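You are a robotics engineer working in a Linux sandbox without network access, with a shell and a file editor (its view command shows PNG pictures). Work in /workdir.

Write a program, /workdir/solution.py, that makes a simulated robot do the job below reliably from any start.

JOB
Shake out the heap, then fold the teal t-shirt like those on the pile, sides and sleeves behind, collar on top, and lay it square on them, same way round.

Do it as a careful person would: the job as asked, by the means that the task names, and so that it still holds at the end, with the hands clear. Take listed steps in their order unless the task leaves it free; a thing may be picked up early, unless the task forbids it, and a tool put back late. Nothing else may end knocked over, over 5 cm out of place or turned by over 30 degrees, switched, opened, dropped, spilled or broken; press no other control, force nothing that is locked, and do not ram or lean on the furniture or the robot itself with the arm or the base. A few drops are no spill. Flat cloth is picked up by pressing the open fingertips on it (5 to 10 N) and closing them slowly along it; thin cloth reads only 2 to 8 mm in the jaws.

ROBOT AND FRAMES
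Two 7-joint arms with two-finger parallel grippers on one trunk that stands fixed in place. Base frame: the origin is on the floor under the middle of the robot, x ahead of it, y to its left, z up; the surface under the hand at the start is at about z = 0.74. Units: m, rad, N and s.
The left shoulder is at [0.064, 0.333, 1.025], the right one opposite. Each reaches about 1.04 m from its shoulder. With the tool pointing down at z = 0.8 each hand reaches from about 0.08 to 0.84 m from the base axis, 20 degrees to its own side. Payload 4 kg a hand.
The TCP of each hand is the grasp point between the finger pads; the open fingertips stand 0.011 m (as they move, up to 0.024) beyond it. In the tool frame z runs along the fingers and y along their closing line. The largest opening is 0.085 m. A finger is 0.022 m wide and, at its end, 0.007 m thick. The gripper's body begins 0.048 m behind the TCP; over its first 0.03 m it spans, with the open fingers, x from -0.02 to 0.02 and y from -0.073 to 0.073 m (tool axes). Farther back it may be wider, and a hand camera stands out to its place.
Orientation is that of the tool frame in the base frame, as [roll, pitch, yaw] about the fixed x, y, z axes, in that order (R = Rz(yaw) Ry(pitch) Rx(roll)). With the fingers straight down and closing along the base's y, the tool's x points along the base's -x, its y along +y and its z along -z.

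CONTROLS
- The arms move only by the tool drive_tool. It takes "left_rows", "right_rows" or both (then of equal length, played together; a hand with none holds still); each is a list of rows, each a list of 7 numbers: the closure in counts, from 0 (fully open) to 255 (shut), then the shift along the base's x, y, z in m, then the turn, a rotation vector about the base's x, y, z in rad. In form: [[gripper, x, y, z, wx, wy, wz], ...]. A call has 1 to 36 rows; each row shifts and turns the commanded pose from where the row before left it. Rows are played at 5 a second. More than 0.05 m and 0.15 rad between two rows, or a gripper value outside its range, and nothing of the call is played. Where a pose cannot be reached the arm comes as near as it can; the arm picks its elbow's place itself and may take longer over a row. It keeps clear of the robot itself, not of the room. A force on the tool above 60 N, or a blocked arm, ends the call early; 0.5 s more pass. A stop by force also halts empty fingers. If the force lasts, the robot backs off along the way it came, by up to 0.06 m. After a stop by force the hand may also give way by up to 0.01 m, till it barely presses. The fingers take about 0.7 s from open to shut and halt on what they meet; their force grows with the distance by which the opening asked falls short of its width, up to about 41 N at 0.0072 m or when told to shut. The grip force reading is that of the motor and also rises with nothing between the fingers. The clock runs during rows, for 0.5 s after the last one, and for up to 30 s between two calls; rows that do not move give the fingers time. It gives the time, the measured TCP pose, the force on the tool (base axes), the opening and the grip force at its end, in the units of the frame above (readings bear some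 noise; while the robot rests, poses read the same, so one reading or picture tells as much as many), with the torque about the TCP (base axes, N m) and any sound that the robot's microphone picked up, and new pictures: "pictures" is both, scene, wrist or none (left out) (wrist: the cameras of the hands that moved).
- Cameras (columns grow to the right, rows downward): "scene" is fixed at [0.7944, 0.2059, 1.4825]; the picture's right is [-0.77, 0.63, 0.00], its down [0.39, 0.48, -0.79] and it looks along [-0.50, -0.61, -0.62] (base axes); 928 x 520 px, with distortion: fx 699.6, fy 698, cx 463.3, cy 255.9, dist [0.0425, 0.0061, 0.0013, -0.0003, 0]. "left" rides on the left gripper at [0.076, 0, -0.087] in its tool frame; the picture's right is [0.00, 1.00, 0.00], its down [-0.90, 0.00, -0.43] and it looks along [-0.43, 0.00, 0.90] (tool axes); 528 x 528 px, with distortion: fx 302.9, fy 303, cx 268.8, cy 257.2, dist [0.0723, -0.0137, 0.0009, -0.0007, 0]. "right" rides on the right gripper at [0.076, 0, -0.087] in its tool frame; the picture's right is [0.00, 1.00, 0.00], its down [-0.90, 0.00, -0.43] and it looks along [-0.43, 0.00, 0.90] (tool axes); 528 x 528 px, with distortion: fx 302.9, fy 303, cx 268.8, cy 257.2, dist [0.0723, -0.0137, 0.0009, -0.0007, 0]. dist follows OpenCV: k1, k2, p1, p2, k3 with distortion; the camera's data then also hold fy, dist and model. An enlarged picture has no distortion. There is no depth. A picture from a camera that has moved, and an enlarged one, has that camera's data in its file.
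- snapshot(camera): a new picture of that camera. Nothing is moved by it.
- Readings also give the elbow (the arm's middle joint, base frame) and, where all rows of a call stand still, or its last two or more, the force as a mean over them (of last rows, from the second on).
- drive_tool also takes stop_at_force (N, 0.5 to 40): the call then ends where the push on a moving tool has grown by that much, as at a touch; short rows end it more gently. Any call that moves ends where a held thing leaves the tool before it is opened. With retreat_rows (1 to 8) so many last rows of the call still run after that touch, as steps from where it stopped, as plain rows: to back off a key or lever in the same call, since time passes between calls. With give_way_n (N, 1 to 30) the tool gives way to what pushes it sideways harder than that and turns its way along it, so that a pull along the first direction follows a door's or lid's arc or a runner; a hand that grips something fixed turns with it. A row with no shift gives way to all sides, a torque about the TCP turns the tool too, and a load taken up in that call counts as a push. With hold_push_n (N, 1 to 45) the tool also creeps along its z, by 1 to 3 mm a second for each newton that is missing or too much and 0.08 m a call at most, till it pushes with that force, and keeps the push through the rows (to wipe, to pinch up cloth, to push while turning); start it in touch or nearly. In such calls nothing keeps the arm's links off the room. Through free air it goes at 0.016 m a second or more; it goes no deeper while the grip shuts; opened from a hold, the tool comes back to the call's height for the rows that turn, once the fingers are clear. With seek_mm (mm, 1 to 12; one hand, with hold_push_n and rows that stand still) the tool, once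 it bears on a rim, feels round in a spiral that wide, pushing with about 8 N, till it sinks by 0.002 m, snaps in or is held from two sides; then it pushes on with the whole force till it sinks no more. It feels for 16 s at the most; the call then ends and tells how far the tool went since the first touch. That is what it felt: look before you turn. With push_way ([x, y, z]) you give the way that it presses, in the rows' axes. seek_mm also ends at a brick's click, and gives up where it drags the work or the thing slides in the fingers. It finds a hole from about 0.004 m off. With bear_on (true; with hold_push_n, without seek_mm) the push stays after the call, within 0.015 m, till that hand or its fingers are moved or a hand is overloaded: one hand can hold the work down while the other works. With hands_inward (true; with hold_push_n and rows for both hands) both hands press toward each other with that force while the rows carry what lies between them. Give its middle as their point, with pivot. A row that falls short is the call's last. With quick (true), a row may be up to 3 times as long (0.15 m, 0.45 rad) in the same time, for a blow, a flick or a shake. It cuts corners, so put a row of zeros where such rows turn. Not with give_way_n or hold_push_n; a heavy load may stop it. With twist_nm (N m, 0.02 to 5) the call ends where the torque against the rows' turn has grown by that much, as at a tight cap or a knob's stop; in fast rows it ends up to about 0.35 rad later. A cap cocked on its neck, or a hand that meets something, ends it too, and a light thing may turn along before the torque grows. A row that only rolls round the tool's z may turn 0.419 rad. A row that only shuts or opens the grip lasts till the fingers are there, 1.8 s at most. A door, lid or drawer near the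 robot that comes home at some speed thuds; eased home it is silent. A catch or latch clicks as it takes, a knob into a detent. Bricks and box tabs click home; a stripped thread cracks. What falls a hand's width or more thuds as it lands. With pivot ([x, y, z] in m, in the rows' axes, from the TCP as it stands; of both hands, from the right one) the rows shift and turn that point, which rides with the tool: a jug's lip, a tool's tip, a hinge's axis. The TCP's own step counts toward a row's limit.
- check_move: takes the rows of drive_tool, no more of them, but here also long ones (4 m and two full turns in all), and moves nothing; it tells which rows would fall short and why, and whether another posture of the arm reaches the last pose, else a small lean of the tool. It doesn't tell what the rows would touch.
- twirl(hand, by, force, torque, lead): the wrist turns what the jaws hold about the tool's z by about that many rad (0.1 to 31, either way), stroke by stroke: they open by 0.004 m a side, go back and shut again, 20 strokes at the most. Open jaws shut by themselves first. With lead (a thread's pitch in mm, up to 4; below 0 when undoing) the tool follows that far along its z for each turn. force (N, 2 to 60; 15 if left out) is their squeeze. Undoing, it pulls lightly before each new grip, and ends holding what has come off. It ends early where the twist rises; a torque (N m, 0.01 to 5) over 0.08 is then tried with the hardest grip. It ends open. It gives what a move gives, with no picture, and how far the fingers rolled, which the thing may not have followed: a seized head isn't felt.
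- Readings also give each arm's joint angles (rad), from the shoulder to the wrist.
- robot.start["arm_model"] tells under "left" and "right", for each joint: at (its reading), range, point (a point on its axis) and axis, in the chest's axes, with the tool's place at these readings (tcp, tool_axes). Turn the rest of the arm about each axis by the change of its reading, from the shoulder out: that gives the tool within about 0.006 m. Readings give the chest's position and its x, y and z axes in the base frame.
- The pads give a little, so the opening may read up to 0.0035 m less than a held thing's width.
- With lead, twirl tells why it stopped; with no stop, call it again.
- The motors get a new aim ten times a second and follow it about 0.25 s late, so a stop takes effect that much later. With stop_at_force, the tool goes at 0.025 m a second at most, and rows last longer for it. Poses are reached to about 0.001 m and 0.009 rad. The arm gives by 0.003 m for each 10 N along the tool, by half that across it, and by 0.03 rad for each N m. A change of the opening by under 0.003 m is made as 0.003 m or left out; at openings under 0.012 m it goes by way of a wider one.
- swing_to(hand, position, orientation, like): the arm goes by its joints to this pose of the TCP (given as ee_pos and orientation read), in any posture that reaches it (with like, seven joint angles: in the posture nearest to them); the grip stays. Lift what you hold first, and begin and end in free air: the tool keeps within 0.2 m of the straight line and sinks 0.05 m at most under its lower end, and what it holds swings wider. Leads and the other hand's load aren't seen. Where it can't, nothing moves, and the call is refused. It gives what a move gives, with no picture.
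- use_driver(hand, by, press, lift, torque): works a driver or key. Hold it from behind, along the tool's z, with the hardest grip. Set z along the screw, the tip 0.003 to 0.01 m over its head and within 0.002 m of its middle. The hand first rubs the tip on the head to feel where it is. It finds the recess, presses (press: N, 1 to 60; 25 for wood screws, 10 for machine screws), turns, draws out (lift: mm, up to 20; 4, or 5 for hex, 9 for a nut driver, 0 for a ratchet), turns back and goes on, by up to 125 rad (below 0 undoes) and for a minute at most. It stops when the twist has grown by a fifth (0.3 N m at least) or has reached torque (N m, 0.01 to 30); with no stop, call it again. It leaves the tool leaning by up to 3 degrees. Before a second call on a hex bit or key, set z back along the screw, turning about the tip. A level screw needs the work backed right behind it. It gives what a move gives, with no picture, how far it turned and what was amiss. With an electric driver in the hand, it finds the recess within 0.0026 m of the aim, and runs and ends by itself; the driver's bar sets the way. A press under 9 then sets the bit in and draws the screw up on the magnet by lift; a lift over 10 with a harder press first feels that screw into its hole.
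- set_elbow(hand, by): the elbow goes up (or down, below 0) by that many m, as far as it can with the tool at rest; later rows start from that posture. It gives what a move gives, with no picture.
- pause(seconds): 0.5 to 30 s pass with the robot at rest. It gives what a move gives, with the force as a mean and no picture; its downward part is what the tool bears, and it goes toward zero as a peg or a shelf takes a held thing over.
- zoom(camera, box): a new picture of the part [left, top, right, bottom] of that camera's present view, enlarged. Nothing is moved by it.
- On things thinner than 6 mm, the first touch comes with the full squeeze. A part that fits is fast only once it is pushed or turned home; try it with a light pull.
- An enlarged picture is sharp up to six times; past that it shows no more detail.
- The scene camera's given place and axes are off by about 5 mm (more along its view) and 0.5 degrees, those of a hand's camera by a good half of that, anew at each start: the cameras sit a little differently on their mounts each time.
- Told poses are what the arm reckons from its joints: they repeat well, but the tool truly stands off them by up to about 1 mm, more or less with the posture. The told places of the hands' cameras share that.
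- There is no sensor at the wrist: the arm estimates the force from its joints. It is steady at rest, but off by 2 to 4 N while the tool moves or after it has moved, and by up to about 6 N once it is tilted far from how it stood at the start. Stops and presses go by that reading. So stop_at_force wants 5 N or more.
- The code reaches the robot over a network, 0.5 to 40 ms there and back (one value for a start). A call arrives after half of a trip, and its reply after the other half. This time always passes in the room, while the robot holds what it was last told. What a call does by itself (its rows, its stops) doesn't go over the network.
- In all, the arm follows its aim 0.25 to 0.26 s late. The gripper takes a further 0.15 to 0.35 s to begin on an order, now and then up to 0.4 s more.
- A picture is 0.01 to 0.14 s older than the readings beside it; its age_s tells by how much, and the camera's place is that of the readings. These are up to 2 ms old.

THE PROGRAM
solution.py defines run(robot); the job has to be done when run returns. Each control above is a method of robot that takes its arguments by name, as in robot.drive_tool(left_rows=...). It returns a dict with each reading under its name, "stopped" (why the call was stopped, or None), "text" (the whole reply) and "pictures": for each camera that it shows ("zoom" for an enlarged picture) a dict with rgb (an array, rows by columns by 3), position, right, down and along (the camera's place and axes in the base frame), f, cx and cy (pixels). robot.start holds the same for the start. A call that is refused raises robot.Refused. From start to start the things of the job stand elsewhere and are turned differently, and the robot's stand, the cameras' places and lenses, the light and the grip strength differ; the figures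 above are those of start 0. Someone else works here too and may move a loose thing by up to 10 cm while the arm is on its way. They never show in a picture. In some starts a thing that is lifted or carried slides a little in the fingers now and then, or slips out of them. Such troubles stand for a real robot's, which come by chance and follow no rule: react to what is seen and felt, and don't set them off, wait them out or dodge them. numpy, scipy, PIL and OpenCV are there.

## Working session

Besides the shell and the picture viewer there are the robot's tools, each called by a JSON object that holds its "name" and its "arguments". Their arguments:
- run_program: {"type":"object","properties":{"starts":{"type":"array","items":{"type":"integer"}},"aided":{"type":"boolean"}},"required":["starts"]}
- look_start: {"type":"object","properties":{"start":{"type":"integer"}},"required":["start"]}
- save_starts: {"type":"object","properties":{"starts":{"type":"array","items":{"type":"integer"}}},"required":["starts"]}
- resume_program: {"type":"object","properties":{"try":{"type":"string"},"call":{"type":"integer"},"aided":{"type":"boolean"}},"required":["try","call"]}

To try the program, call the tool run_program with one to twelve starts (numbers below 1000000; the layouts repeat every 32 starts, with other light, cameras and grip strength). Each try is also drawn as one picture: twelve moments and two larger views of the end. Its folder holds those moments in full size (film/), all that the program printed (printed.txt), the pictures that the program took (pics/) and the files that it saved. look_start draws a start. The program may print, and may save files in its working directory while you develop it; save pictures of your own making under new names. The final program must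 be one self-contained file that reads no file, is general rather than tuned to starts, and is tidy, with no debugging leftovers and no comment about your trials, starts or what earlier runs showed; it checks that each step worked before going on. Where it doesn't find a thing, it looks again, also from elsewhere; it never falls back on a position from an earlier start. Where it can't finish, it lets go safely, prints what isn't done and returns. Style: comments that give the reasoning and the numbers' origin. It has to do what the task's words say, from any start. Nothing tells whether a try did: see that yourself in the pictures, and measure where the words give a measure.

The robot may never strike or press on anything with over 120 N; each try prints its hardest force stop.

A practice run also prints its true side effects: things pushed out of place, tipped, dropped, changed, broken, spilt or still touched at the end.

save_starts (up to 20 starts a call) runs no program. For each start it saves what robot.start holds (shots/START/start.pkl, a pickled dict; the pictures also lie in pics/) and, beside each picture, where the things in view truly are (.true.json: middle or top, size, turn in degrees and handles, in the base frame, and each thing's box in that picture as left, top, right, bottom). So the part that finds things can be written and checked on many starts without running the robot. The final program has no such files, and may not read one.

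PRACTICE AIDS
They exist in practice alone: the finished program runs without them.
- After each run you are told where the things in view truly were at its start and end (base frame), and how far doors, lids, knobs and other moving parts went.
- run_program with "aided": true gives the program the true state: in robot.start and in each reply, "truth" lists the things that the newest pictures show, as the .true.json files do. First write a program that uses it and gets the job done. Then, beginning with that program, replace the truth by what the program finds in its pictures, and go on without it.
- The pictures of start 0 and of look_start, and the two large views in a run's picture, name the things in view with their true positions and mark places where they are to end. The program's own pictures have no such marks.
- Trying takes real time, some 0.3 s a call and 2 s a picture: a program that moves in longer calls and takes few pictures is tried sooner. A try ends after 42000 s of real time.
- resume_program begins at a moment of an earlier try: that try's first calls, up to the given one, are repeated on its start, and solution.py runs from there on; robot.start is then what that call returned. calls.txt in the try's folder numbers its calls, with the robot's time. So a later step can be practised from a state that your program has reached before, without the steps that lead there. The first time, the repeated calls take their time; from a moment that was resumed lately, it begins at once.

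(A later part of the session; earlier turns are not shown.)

```bash
cd /workdir; ls; ls runs; ls sim; cat dev.py; cat solution.py
```

```text
__pycache__
dev.py
exp1.py
pics
runs
shots
sim
solution.py
start0
tools
v
002_start1
004_start0
005_start0
006_start27
006_start28
006_start29
006_start30
007_start11
007_start19
007_start20
007_start24
007_start27
007_start28
007_start29
007_start3
007_start30
007_start31
007_start4
007_start7
008_start11
008_start19
008_start20
008_start24
008_start27
008_start28
008_start29
008_start3
008_start30
008_start31
008_start7
cloth.py
fake.py
jit.py
render.py
t0.py
t1.py
t2.py
world.py
"""development helpers for experiments"""
import numpy as np, time, pickle, os
from scipy.spatial.transform import Rotation as Rot
BASE={'left':np.array([0.06,0.33]),'right':np.array([0.06,-0.33])}
OTHER={'left':'right','right':'left'}
import builtins
def print(*a):
    with open('log.txt','a') as f: builtins.print(*a,file=f)
def tool(z,x):
    z=np.array(z,float);z/=np.linalg.norm(z);x=np.array(x,float);x-=z*(x@z);x/=np.linalg.norm(x)
    return Rot.from_matrix(np.stack([x,np.cross(z,x),z],1))
def lean(az,tilt,roll=0):
    a,t=np.radians(az),np.radians(tilt); d=np.array([np.cos(a),np.sin(a),0]); U=np.array([0,0,1.])
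    return tool(d*np.sin(t)-U*np.cos(t),d*np.cos(t)+U*np.sin(t))*Rot.from_euler('z',roll,degrees=True)
def azim(h,p): return np.degrees(np.arctan2(p[1]-BASE[h][1],p[0]-BASE[h][0]))
def radial(h,p,tilt,roll=0,daz=0): return lean(azim(h,p)+daz,tilt,roll)
def out(h,p):
    a=np.radians(azim(h,p)); return np.array([np.cos(a),np.sin(a),0])
class Bot:
    def __init__(s,robot):
        s.r=robot; s.st=dict(robot.start); s.t0=time.time(); s.g={h:(0 if s.st[h+'_width']>0.03 else 255) for h in BASE}; s.n=0; s.T=None; s.log=[]
        s.truth(s.st)
    def truth(s,r):
        for t in r.get('truth',[]):
            if t['name']=='teal t-shirt': s.T=t; return t
    def pose(s,h): return np.array(s.st[h+'_ee_pos']), Rot.from_euler('xyz',s.st[h+'_orientation'])
    def call(s,name,**k):
        r=getattr(s.r,name)(**k); s.st.update(r); s.n+=1
        s.log.append((name,k,{a:b for a,b in r.items() if a!='pictures'})); pickle.dump(s.log,open('log.pkl','wb'))
        print(f"#{s.n} {name} t={s.st['time']} wall={time.time()-s.t0:.0f} stop={r.get('stopped')}")
        if name not in('snapshot','zoom'):
            for h in BASE:
                print('   ',h,s.st[h+'_ee_pos'],'w',s.st[h+'_width'],'F',s.st[h+'_contact_force'],'q',np.round(s.st[h+'_joint angles'],2).tolist())
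            for l in r['text'].split('\n'):
                if (':' not in l or l.split(':')[0] not in r) and 'allow a turn' not in l: print('    >',l[:200])
        t=s.truth(r)
        if t: print('    T',t['own_corners'],t['neck'],t['lies_open'],t['top_z'])
        if r.get('stopped') and 'as much as was asked' not in r['stopped']: raise SystemError(r['stopped'][:120])
        return r
    def rows(s,h,way,step,rstep):
        """way: list of (pos, R, grip or None, min rows) -> per leg lists of poses"""
        p0,R0=s.pose(h); legs=[]
        for w in way:
            p,R=np.array(w[0],float) if w[0] is not None else p0,w[1] if w[1] is not None else R0
            rv=(R*R0.inv()).as_rotvec() if w[1] is not None else np.zeros(3)
            n=max(int(np.ceil(np.linalg.norm(p-p0)/step-1e-9)),int(np.ceil(np.linalg.norm(rv)/rstep-1e-9)),w[3] if len(w)>3 else 1)
            legs.append([p-p0,rv,w[2] if len(w)>2 else None,n]); p0,R0=p,R
        return legs
    def go(s,pics='none',step=0.049,rstep=0.148,kw={},**t):
        L={h:s.rows(h,w if isinstance(w,list) else [w],step,rstep) for h,w in t.items()}
        m=max(len(l) for l in L.values())
        for l in L.values(): l+=[[np.zeros(3),np.zeros(3),None,1]]*(m-len(l))
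        rows={h+'_rows':[] for h in L}
        for i in range(m):
            n=max(l[i][3] for l in L.values())
            for h,l in L.items():
                d,rv,g,_=l[i]
                if isinstance(g,tuple): gs=np.linspace(s.g[h],g[0],n+1)[1:]; s.g[h]=g[0]
                else:
                    if g is not None: s.g[h]=g
                    gs=[s.g[h]]*n
                rows[h+'_rows']+=[[float(x),*map(float,d/n),*map(float,rv/n)] for x in gs]
        N=len(next(iter(rows.values())))
        if step>0.05: kw=dict(kw,quick=True)
        for i in range(0,N,36):
            r=s.call('drive_tool',pictures=pics if i+36>=N else 'none',**{k:v[i:i+36] for k,v in rows.items()},**kw)
        return r
    def swing(s,h,p,R,like=None):
        k={} if like is None else {'like':like}
        return s.call('swing_to',hand=h,position=list(map(float,p)),orientation=R.as_euler('xyz').tolist(),**k)
    def snap(s,c): return s.call('snapshot',camera=c)['pictures'][c]
def W(h,p,tilt,g=None,n=1,roll=0,daz=0): return (np.array(p,float),radial(h,p,tilt,roll,daz),g,n)
import sys,os; sys.path.insert(0,'/workdir')
from dev import *
SG={'left':1,'right':-1}
def high(h,z=1.7): return W(h,[0.6,0.2*SG[h],z],90)
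def at(h,r,z,tilt,az=44,**k):
    a=-np.radians(az)*SG[h]; return W(h,[*(BASE[h]+r*np.array([np.cos(a),np.sin(a)])),z],tilt,**k)
def G(g): return (None,None,g,1)
def need(b,h):
    if b.st[h+'_width']<0.0003: raise SystemError('empty '+h)
def take(b,h,f):
    z=f()[2]
    if z<0.8: raise SystemError('low target')
    b.go(**{h:at(h,0.57,max(z,0.9),90,32)},pics='both')
    b.go(**{h:at(h,0.57,max(z,0.9),90,50)},pics='both')
    p=f()+[0,0,0.015]; u=out(h,p); p[2]=max(p[2],0.86)
    b.go(**{h:[W(h,p-0.13*u,90),W(h,p+0.005*u,90)]},pics='both')
    b.go(**{h:G(255)},pics='both'); need(b,h)
def swap(b,new):
    old=OTHER[new]
    b.go(**{new:[W(new,[0.62,0.0,1.2],90),W(new,[0.62,0.15*SG[new],1.4],90),high(new,1.55),high(new)],
            old:[W(old,[0.62,0.27*SG[old],1.55],90),W(old,[0.62,0.25*SG[old],1.42],65),W(old,[0.6,0.3*SG[old],1.35],55,0),at(old,0.57,1.25,90,25)]},pics='both'); need(b,new)
def lay(b,y0,d,mode):
    both=lambda x,z,t,g=None,n=1:{h:W(h,[x,y0+SG[h]*d/2,z],t,g,n) for h in SG}
    seq=lambda *a:{h:[x[h] for x in a] for h in SG}
    b.go(**both(0.56,1.52,70),pics='both')
    b.go(**seq(both(0.56,1.40,70),both(0.56,1.52,70),both(0.56,1.40,70),both(0.56,1.52,70),both(0.56,1.52,70,None,2)),step=0.149,rstep=0.44,pics='both')
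    if mode==0:
        b.go(**seq(both(0.5,1.5,65),both(0.8,1.35,65),both(0.72,1.05,45)),step=0.149,rstep=0.44,pics='both')
        b.go(**seq(both(0.45,0.86,15),both(0.3,0.80,0),both(0.28,0.79,0)),pics='both'); x=0.28; t=0
    if mode==1:
        b.go(**seq(both(0.76,1.46,70),both(0.76,1.2,55)),pics='both')
        b.go(**seq(both(0.5,0.9,20),both(0.3,0.80,0),both(0.28,0.79,0)),pics='both'); x=0.28; t=0
    if mode==2:
        b.go(**seq(both(0.42,1.45,55),both(0.4,1.2,25)),pics='both')
        b.go(**seq(both(0.65,0.9,25),both(0.85,0.80,45),both(0.87,0.79,45)),pics='both'); x=0.87; t=45
    b.go(**seq({h:G(0) for h in SG},both(x-t*0.002,0.95,t),both(0.55,1.33,27)),pics='both')
    b.go(**both(0.45,1.25,10),pics='both')
def pinch(b,h,p,to):
    c=np.array(b.T['centre']); p=np.array(p); u=(c-p)*[1,1,0]; u/=np.linalg.norm(u); top=p[2]; p=p+0.03*u; p[2]=top+0.03
    r=np.linalg.norm(p[:2]-BASE[h]); t=0 if r<0.68 else 25
    if r>0.85 or p[1]<-0.41 or p[0]<0.27: return
    b.go(**{h:W(h,p+[0,0,0.1],t)},pics='both')
    b.go(**{h:W(h,p,t)})
    b.go(**{h:W(h,p-[0,0,0.04],t)},kw=dict(stop_at_force=6),pics='wrist')
    b.g[h]=255
    b.call('drive_tool',**{h+'_rows':[[255,0,0,0,0,0,0]]},hold_push_n=7,pictures='both')
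    b.go(**{h:W(h,p+0.09*u+[0,0,0.06],t)},pics='both')
    b.go(**{h:W(h,p+to*u,t)},pics='both')
    b.go(**{h:[G(0),W(h,p+to*u+[0,0,0.1],t),W(h,[0.55,p[1],1.2],20)]},pics='both')
def run(robot):
    try: work(robot)
    except SystemError as e: builtins.print(e)
def work(robot):
    b=Bot(robot); s=int(os.getcwd().split('start')[-1])
    b.call('drive_tool',**{h+'_rows':[[0,0,0,0,0,0,np.pi/8]]*8 for h in SG})
    b.swing('left',*at('left',0.57,1.25,60,15)[:2],[0,0.3,0,1.2,0,1.2,0])
    b.swing('right',[0.58,-0.3,1.1],lean(0,15),[0,0.3,0,1.2,0,1.2,0])
    c=np.array(b.T['centre']); n=np.array(b.T['neck']); p=c+0.65*(n-c); p[2]=0.84
    b.go(right=[W('right',p+[0,0,0.1],0),W('right',p,0)])
    b.go(right=[G(255),W('right',[0.6,-0.2,1.2],25),high('right')],pics='both'); need(b,'right')
    C=lambda i:np.array(b.T['own_corners'][i])
    plan={27:'A0',31:'A1',28:'A2',24:'A1',30:'B0',29:'B1',7:'B2',19:'B1',3:'C0',11:'C1',20:'D',4:'D'}[s]
    y0={27:-0.18,31:-0.16,28:-0.17,24:-0.17}.get(s,-0.05)
    if plan[0]=='A':
        i=int(np.argmax([C(0)@-out('left',C(0)),C(1)@-out('left',C(0))]))
        take(b,'left',lambda:C(i)); swap(b,'left'); take(b,'right',lambda:C(1-i))
        lay(b,y0,0.45,int(plan[1]))
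    if plan[0]=='B':
        i=2+int(np.argmax([C(2)@-out('left',C(2)),C(3)@-out('left',C(2))]))
        take(b,'left',lambda:C(i)); swap(b,'left'); take(b,'right',lambda:C(5-i))
        lay(b,y0,0.68,int(plan[1]))
    if plan[0]=='C':
        i=int(np.argmin([C(0)[2],C(1)[2]]))
        take(b,'left',lambda:C(i)); swap(b,'left')
        i=2+int(np.argmin([C(2)[2],C(3)[2]]))
        take(b,'right',lambda:C(i)); swap(b,'right'); take(b,'left',lambda:C(5-i))
        lay(b,y0,0.68,int(plan[1])); return
    if plan=='D':
        b.go(right=[W('right',[0.78,-0.2,1.3],55),W('right',[0.5,-0.2,0.95],20),W('right',[0.3,-0.2,0.82],0)],pics='both')
        b.go(right=[G(0),W('right',[0.3,-0.2,1.0],0),W('right',[0.55,-0.2,1.3],25)],pics='both')
        for i in range(3): pinch(b,'right',C(i),0.15)
        return
    i=int(np.argmin([np.linalg.norm(C(i)[:2]-[0.45,-0.3]) for i in range(4)]))
    pinch(b,'right',C(i),0.16)
```

```bash
cd /workdir; cat runs/008_start11/calls.txt | cut -c1-200; cat runs/008_start11/log.txt | cut -c1-220; ls runs/008_start11/pics | head -100
```

```text
1 3.4 s drive_tool
2 7.7 s swing_to
3 10.0 s swing_to
4 12.0 s drive_tool
5 19.6 s drive_tool
6 22.5 s drive_tool
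7 24.6 s drive_tool
8 26.9 s drive_tool
9 28.9 s drive_tool
10 35.2 s drive_tool
11 37.2 s drive_tool
12 38.7 s drive_tool
13 41.0 s drive_tool
14 45.1 s drive_tool
15 51.5 s drive_tool
16 53.4 s drive_tool
17 54.8 s drive_tool
18 57.2 s drive_tool
19 60.7 s drive_tool
20 66.4 s drive_tool
21 69.6 s drive_tool
22 72.9 s drive_tool
23 76.6 s drive_tool
#1 drive_tool t=3.4 wall=10 stop=None
    left [0.3753, -0.0154, 1.0864] w 0.0852 F [1.5, -0.7, -1.6] q [1.49, 0.55, 1.2, 1.28, -0.51, 1.64, -0.38]
    right [0.3112, -0.3395, 1.0368] w 0.0852 F [0.4, 3.0, -1.1] q [-0.18, -0.11, -0.12, 2.0, -0.01, 1.26, 0.07]
    T [[0.529, -0.297, 0.742], [0.565, -0.305, 0.741], [0.556, -0.375, 0.77], [0.552, -0.362, 0.744]] [0.698, -0.31, 0.819] 0.12 0.881
#2 swing_to t=7.7 wall=22 stop=None
    left [0.6107, 0.182, 1.2499] w 0.0852 F [1.1, 1.0, 1.4] q [0.32, -0.02, 0.06, 1.73, -0.01, 0.39, 0.01]
    right [0.3112, -0.3395, 1.0368] w 0.0852 F [0.2, 2.2, -1.2] q [-0.18, -0.11, -0.12, 2.0, -0.01, 1.26, 0.06]
    T [[0.529, -0.297, 0.742], [0.565, -0.305, 0.741], [0.556, -0.375, 0.77], [0.552, -0.362, 0.744]] [0.698, -0.31, 0.819] 0.12 0.881
#3 swing_to t=10.0 wall=28 stop=None
    left [0.6106, 0.1824, 1.25] w 0.0852 F [1.4, -0.8, 0.9] q [0.32, -0.02, 0.06, 1.73, -0.01, 0.39, 0.01]
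    right [0.5802, -0.3001, 1.0998] w 0.0852 F [-0.8, 3.0, -1.6] q [0.02, 0.31, -0.06, 1.34, 0.04, 1.23, -0.09]
    T [[0.529, -0.297, 0.742], [0.565, -0.305, 0.741], [0.556, -0.375, 0.77], [0.552, -0.362, 0.744]] [0.698, -0.31, 0.819] 0.12 0.881
#4 drive_tool t=12.0 wall=69 stop=None
    left [0.6105, 0.1825, 1.2501] w 0.0852 F [1.3, -0.3, 1.4] q [0.32, -0.03, 0.06, 1.73, -0.01, 0.39, 0.01]
    right [0.6767, -0.3091, 0.8409] w 0.0852 F [0.4, 3.2, 0.5] q [0.01, 0.91, -0.04, 1.11, 0.04, 1.12, -0.02]
    T [[0.529, -0.297, 0.742], [0.565, -0.305, 0.741], [0.556, -0.375, 0.77], [0.552, -0.362, 0.744]] [0.705, -0.311, 0.811] 0.13 0.866
#5 drive_tool t=19.6 wall=626 stop=None
    left [0.6106, 0.1824, 1.25] w 0.0852 F [1.8, -0.2, 0.3] q [0.32, -0.02, 0.06, 1.73, -0.01, 0.39, 0.01]
    right [0.6001, -0.1999, 1.6986] w 0.0072 F [-0.7, 3.1, -5.0] q [0.17, 0.18, -0.12, 0.41, 0.07, 1.0, -0.02]
    T [[0.673, -0.222, 1.184], [0.562, -0.185, 1.111], [0.714, -0.181, 1.321], [0.599, -0.253, 1.478]] [0.649, -0.188, 1.657] 0.08 1.738
#6 drive_tool t=22.5 wall=774 stop=None
    left [0.5427, 0.0282, 1.1104] w 0.0852 F [0.6, -2.8, 3.4] q [0.86, 0.42, 0.38, 2.44, 0.05, -1.27, -0.17]
    right [0.6, -0.1999, 1.6986] w 0.0072 F [2.5, 3.6, -5.9] q [0.17, 0.18, -0.12, 0.41, 0.07, 1.0, -0.02]
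    T [[0.674, -0.22, 1.184], [0.564, -0.175, 1.111], [0.718, -0.174, 1.321], [0.599, -0.25, 1.477]] [0.649, -0.188, 1.657] 0.08 1.738
#7 drive_tool t=24.6 wall=876 stop=None
    left [0.4279, -0.1062, 1.1112] w 0.0852 F [0.0, -3.3, 4.0] q [1.03, 0.41, 0.22, 2.44, 0.05, -1.27, -0.1]
    right [0.5997, -0.1999, 1.6989] w 0.0072 F [2.1, 3.3, -5.1] q [0.17, 0.18, -0.12, 0.41, 0.07, 1.0, -0.02]
    T [[0.673, -0.219, 1.184], [0.564, -0.175, 1.111], [0.718, -0.175, 1.322], [0.598, -0.251, 1.478]] [0.648, -0.188, 1.657] 0.08 1.738
#8 drive_tool t=26.9 wall=962 stop=None
    left [0.5668, -0.179, 1.1261] w 0.0852 F [-0.1, -2.0, 4.4] q [0.97, 0.57, 0.26, 1.96, 0.04, -0.95, -0.17]
    right [0.5998, -0.1999, 1.6988] w 0.0072 F [0.7, 3.0, -5.3] q [0.17, 0.18, -0.12, 0.41, 0.07, 1.0, -0.02]
    T [[0.673, -0.219, 1.184], [0.564, -0.175, 1.111], [0.718, -0.175, 1.321], [0.599, -0.251, 1.478]] [0.649, -0.188, 1.657] 0.08 1.738
#9 drive_tool t=28.9 wall=1041 stop=None
    left [0.5665, -0.1793, 1.1262] w 0.0036 F [0.3, -1.9, 4.3] q [0.98, 0.57, 0.26, 1.96, 0.03, -0.95, -0.16]
    right [0.5998, -0.1999, 1.6988] w 0.0072 F [0.8, 3.0, -5.3] q [0.17, 0.18, -0.12, 0.41, 0.07, 1.0, -0.02]
    T [[0.676, -0.218, 1.184], [0.566, -0.177, 1.12], [0.718, -0.175, 1.321], [0.6, -0.251, 1.478]] [0.649, -0.188, 1.657] 0.08 1.738
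#10 drive_tool t=35.2 wall=1231 stop=None
    left [0.5995, 0.2, 1.6999] w 0.0036 F [0.7, -2.4, 1.5] q [0.1, 0.18, -0.23, 0.42, 0.11, 0.98, -0.02]
    right [0.5758, -0.0899, 1.2513] w 0.0852 F [1.0, 2.9, -6.3] q [0.64, 0.02, 0.22, 2.21, 0.02, -0.66, -0.01]
    T [[0.687, 0.222, 1.3], [0.598, 0.202, 1.694], [0.687, 0.232, 1.205], [0.586, 0.113, 0.969]] [0.604, 0.157, 1.061] 0.1 1.727
#11 drive_tool t=37.2 wall=1281 stop=None
    left [0.5995, 0.2005, 1.7008] w 0.0036 F [-0.8, -3.1, 2.1] q [0.1, 0.18, -0.23, 0.42, 0.11, 0.98, -0.02]
    right [0.5432, -0.0277, 0.9677] w 0.0852 F [1.4, 4.5, -3.9] q [0.64, 0.95, 0.1, 2.46, -0.03, -1.84, -0.1]
    T [[0.682, 0.228, 1.301], [0.598, 0.202, 1.695], [0.684, 0.238, 1.207], [0.57, 0.163, 0.97]] [0.596, 0.197, 1.063] 0.08 1.728
#12 drive_tool t=38.7 wall=1330 stop=None
    left [0.6002, 0.1999, 1.6998] w 0.0036 F [-0.2, -2.9, 2.4] q [0.1, 0.18, -0.23, 0.42, 0.11, 0.98, -0.02]
    right [0.4264, 0.1068, 0.9702] w 0.0852 F [1.2, 3.8, -7.9] q [0.86, 0.93, -0.0, 2.46, 0.01, -1.82, 0.0]
    T [[0.686, 0.224, 1.299], [0.598, 0.202, 1.694], [0.687, 0.233, 1.206], [0.576, 0.159, 0.968]] [0.601, 0.187, 1.06] 0.09 1.727
#13 drive_tool t=41.0 wall=1432 stop=None
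    left [0.6, 0.2, 1.7] w 0.0036 F [0.4, -1.8, 0.9] q [0.1, 0.18, -0.23, 0.42, 0.11, 0.98, -0.02]
    right [0.5787, 0.1644, 0.9821] w 0.0852 F [0.9, 2.7, -5.8] q [0.79, 0.9, 0.04, 2.0, -0.0, -1.32, -0.04]
    T [[0.689, 0.221, 1.3], [0.598, 0.202, 1.694], [0.692, 0.23, 1.206], [0.593, 0.173, 0.967]] [0.609, 0.179, 1.06] 0.09 1.728
#14 drive_tool t=45.1 wall=1671 stop=None
    left [0.6001, 0.1999, 1.6999] w 0.0036 F [0.7, -2.2, 0.7] q [0.1, 0.18, -0.23, 0.42, 0.11, 0.98, -0.02]
    right [0.5801, 0.1625, 0.9815] w 0.0024 F [-1.1, 2.7, -5.0] q [0.79, 0.9, 0.04, 2.0, 0.0, -1.32, -0.03]
    T [[0.69, 0.221, 1.3], [0.598, 0.202, 1.694], [0.693, 0.23, 1.206], [0.617, 0.18, 0.969]] [0.607, 0.184, 1.06] 0.09 1.728
#15 drive_tool t=51.5 wall=1881 stop=None
    left [0.5772, 0.0904, 1.25] w 0.0852 F [-1.3, -3.1, 2.6] q [0.6, 0.03, 0.18, 2.21, 0.01, -0.67, -0.02]
    right [0.6002, -0.1999, 1.7002] w 0.0024 F [-0.7, 2.8, -6.9] q [0.13, 0.17, -0.19, 0.43, 0.1, 0.97, -0.03]
    T [[0.637, -0.247, 1.184], [0.578, 0.135, 1.257], [0.628, -0.262, 1.004], [0.622, -0.183, 1.693]] [0.547, -0.212, 1.34] 0.13 1.719
#16 drive_tool t=53.4 wall=1914 stop=None
    left [0.5427, 0.028, 1.0042] w 0.0852 F [2.0, -3.0, 3.3] q [0.64, 0.8, 0.1, 2.48, -0.01, -1.7, -0.08]
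    right [0.5999, -0.2001, 1.7001] w 0.0024 F [1.5, 2.9, -6.0] q [0.13, 0.17, -0.19, 0.44, 0.1, 0.97, -0.03]
    T [[0.632, -0.274, 1.187], [0.612, -0.153, 0.942], [0.604, -0.253, 1.006], [0.622, -0.182, 1.693]] [0.568, -0.223, 1.335] 0.08 1.718
#17 drive_tool t=54.8 wall=1938 stop=None
    left [0.4265, -0.1073, 1.0033] w 0.0852 F [0.6, -3.1, 4.2] q [0.86, 0.81, -0.02, 2.47, 0.0, -1.71, 0.02]
    right [0.6, -0.2001, 1.6999] w 0.0024 F [1.7, 2.1, -4.5] q [0.13, 0.17, -0.19, 0.44, 0.1, 0.96, -0.03]
    T [[0.569, -0.229, 1.183], [0.695, -0.161, 0.938], [0.582, -0.185, 1.006], [0.625, -0.179, 1.691]] [0.567, -0.164, 1.336] 0.09 1.718
#18 drive_tool t=57.2 wall=1972 stop=None
    left [0.5844, -0.1892, 1.0202] w 0.0852 F [-0.6, -2.6, 4.2] q [0.8, 0.82, 0.03, 1.93, 0.0, -1.18, -0.02]
    right [0.6, -0.1999, 1.7] w 0.0024 F [1.4, 1.4, -4.5] q [0.13, 0.17, -0.19, 0.44, 0.1, 0.97, -0.03]
    T [[0.584, -0.241, 1.18], [0.676, -0.152, 0.938], [0.596, -0.189, 1.006], [0.625, -0.179, 1.692]] [0.566, -0.172, 1.336] 0.09 1.718
#19 drive_tool t=60.7 wall=2026 stop=None
    left [0.5863, -0.189, 1.021] w 0.0036 F [0.7, -2.7, 3.9] q [0.79, 0.82, 0.03, 1.92, 0.01, -1.18, -0.02]
    right [0.6, -0.2, 1.7] w 0.0024 F [1.4, 1.5, -4.5] q [0.13, 0.17, -0.19, 0.44, 0.1, 0.97, -0.03]
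    T [[0.588, -0.241, 1.179], [0.684, -0.162, 0.938], [0.595, -0.195, 1.008], [0.626, -0.179, 1.691]] [0.57, -0.168, 1.335] 0.09 1.718
#20 drive_tool t=66.4 wall=2180 stop=None
    left [0.5582, 0.287, 1.5202] w 0.004 F [1.1, -4.0, -1.0] q [1.39, -0.25, 0.8, 1.08, -2.5, -1.07, 2.8]
    right [0.5587, -0.3903, 1.5205] w 0.0024 F [0.0, 5.5, -2.6] q [-0.14, -0.1, -0.0, 1.05, -0.02, 0.98, 0.01]
    T [[0.61, -0.253, 1.026], [0.58, 0.202, 1.034], [0.563, 0.288, 1.505], [0.585, -0.376, 1.516]] [0.565, -0.024, 1.522] 0.14 1.553
#21 drive_tool t=69.6 wall=2267 stop=None
    left [0.5603, 0.2922, 1.5206] w 0.004 F [0.0, -3.6, 0.3] q [1.4, -0.25, 0.82, 1.08, -2.5, -1.07, 2.79]
    right [0.5607, -0.3893, 1.5193] w 0.0024 F [1.5, 4.9, -3.3] q [-0.13, -0.1, -0.0, 1.05, -0.01, 0.97, 0.01]
    T [[0.611, -0.251, 1.024], [0.581, 0.21, 1.033], [0.566, 0.293, 1.506], [0.588, -0.374, 1.514]] [0.63, -0.032, 1.412] 0.13 1.547
#22 drive_tool t=72.9 wall=2346 stop=None
    left [0.7593, 0.2896, 1.1998] w 0.004 F [0.8, -1.8, 0.3] q [2.47, -0.5, 2.03, 1.42, -2.18, -0.63, 2.49]
    right [0.7598, -0.3906, 1.2021] w 0.0024 F [0.0, 4.7, -1.6] q [-0.1, 0.33, -0.03, 1.39, 0.03, 0.46, -0.02]
    T [[0.792, -0.25, 0.743], [0.767, 0.199, 0.745], [0.761, 0.291, 1.185], [0.785, -0.374, 1.19]] [0.831, -0.033, 1.086] 0.17 1.225
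#23 drive_tool t=76.6 wall=2439 stop=stopped in row 15 (left hand): the force on the tool passed its limit at 60 N (the readings are from after the stop); the commanded pose is now the measured one
    left [0.2958, 0.2905, 0.8108] w 0.004 F [1.3, 0.7, 9.1] q [2.59, -0.48, 2.29, 2.52, -2.21, -0.46, 2.2]
    right [0.2975, -0.3888, 0.7975] w 0.0024 F [0.4, 4.1, -0.1] q [-0.25, 0.41, 0.0, 2.48, -0.01, 0.26, 0.0]
    T [[0.762, -0.28, 0.746], [0.767, 0.184, 0.752], [0.285, 0.294, 0.801], [0.307, -0.372, 0.772]] [0.431, -0.037, 0.768] 0.7 0.822
000_left.json
000_left.png
000_right.json
000_right.png
000_scene.json
000_scene.png
006_right.json
006_right.png
006_scene.json
006_scene.png
007_left.json
007_left.png
007_scene.json
007_scene.png
008_left.json
008_left.png
008_scene.json
008_scene.png
009_left.json
009_left.png
009_scene.json
009_scene.png
010_left.json
010_left.png
010_scene.json
010_scene.png
011_left.json
011_left.png
011_right.json
011_right.png
011_scene.json
011_scene.png
012_right.json
012_right.png
012_scene.json
012_scene.png
013_right.json
013_right.png
013_scene.json
013_scene.png
014_right.json
014_right.png
014_scene.json
014_scene.png
015_right.json
015_right.png
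015_scene.json
015_scene.png
016_left.json
016_left.png
016_right.json
016_right.png
016_scene.json
016_scene.png
017_left.json
017_left.png
017_scene.json
017_scene.png
018_left.json
018_left.png
018_scene.json
018_scene.png
019_left.json
019_left.png
019_scene.json
019_scene.png
020_left.json
020_left.png
020_scene.json
020_scene.png
021_left.json
021_left.png
021_right.json
021_right.png
021_scene.json
021_scene.png
022_left.json
022_left.png
022_right.json
022_right.png
022_scene.json
022_scene.png
023_left.json
023_left.png
023_right.json
023_right.png
023_scene.json
023_scene.png
024_left.json
024_left.png
024_right.json
024_right.png
024_scene.json
024_scene.png
```

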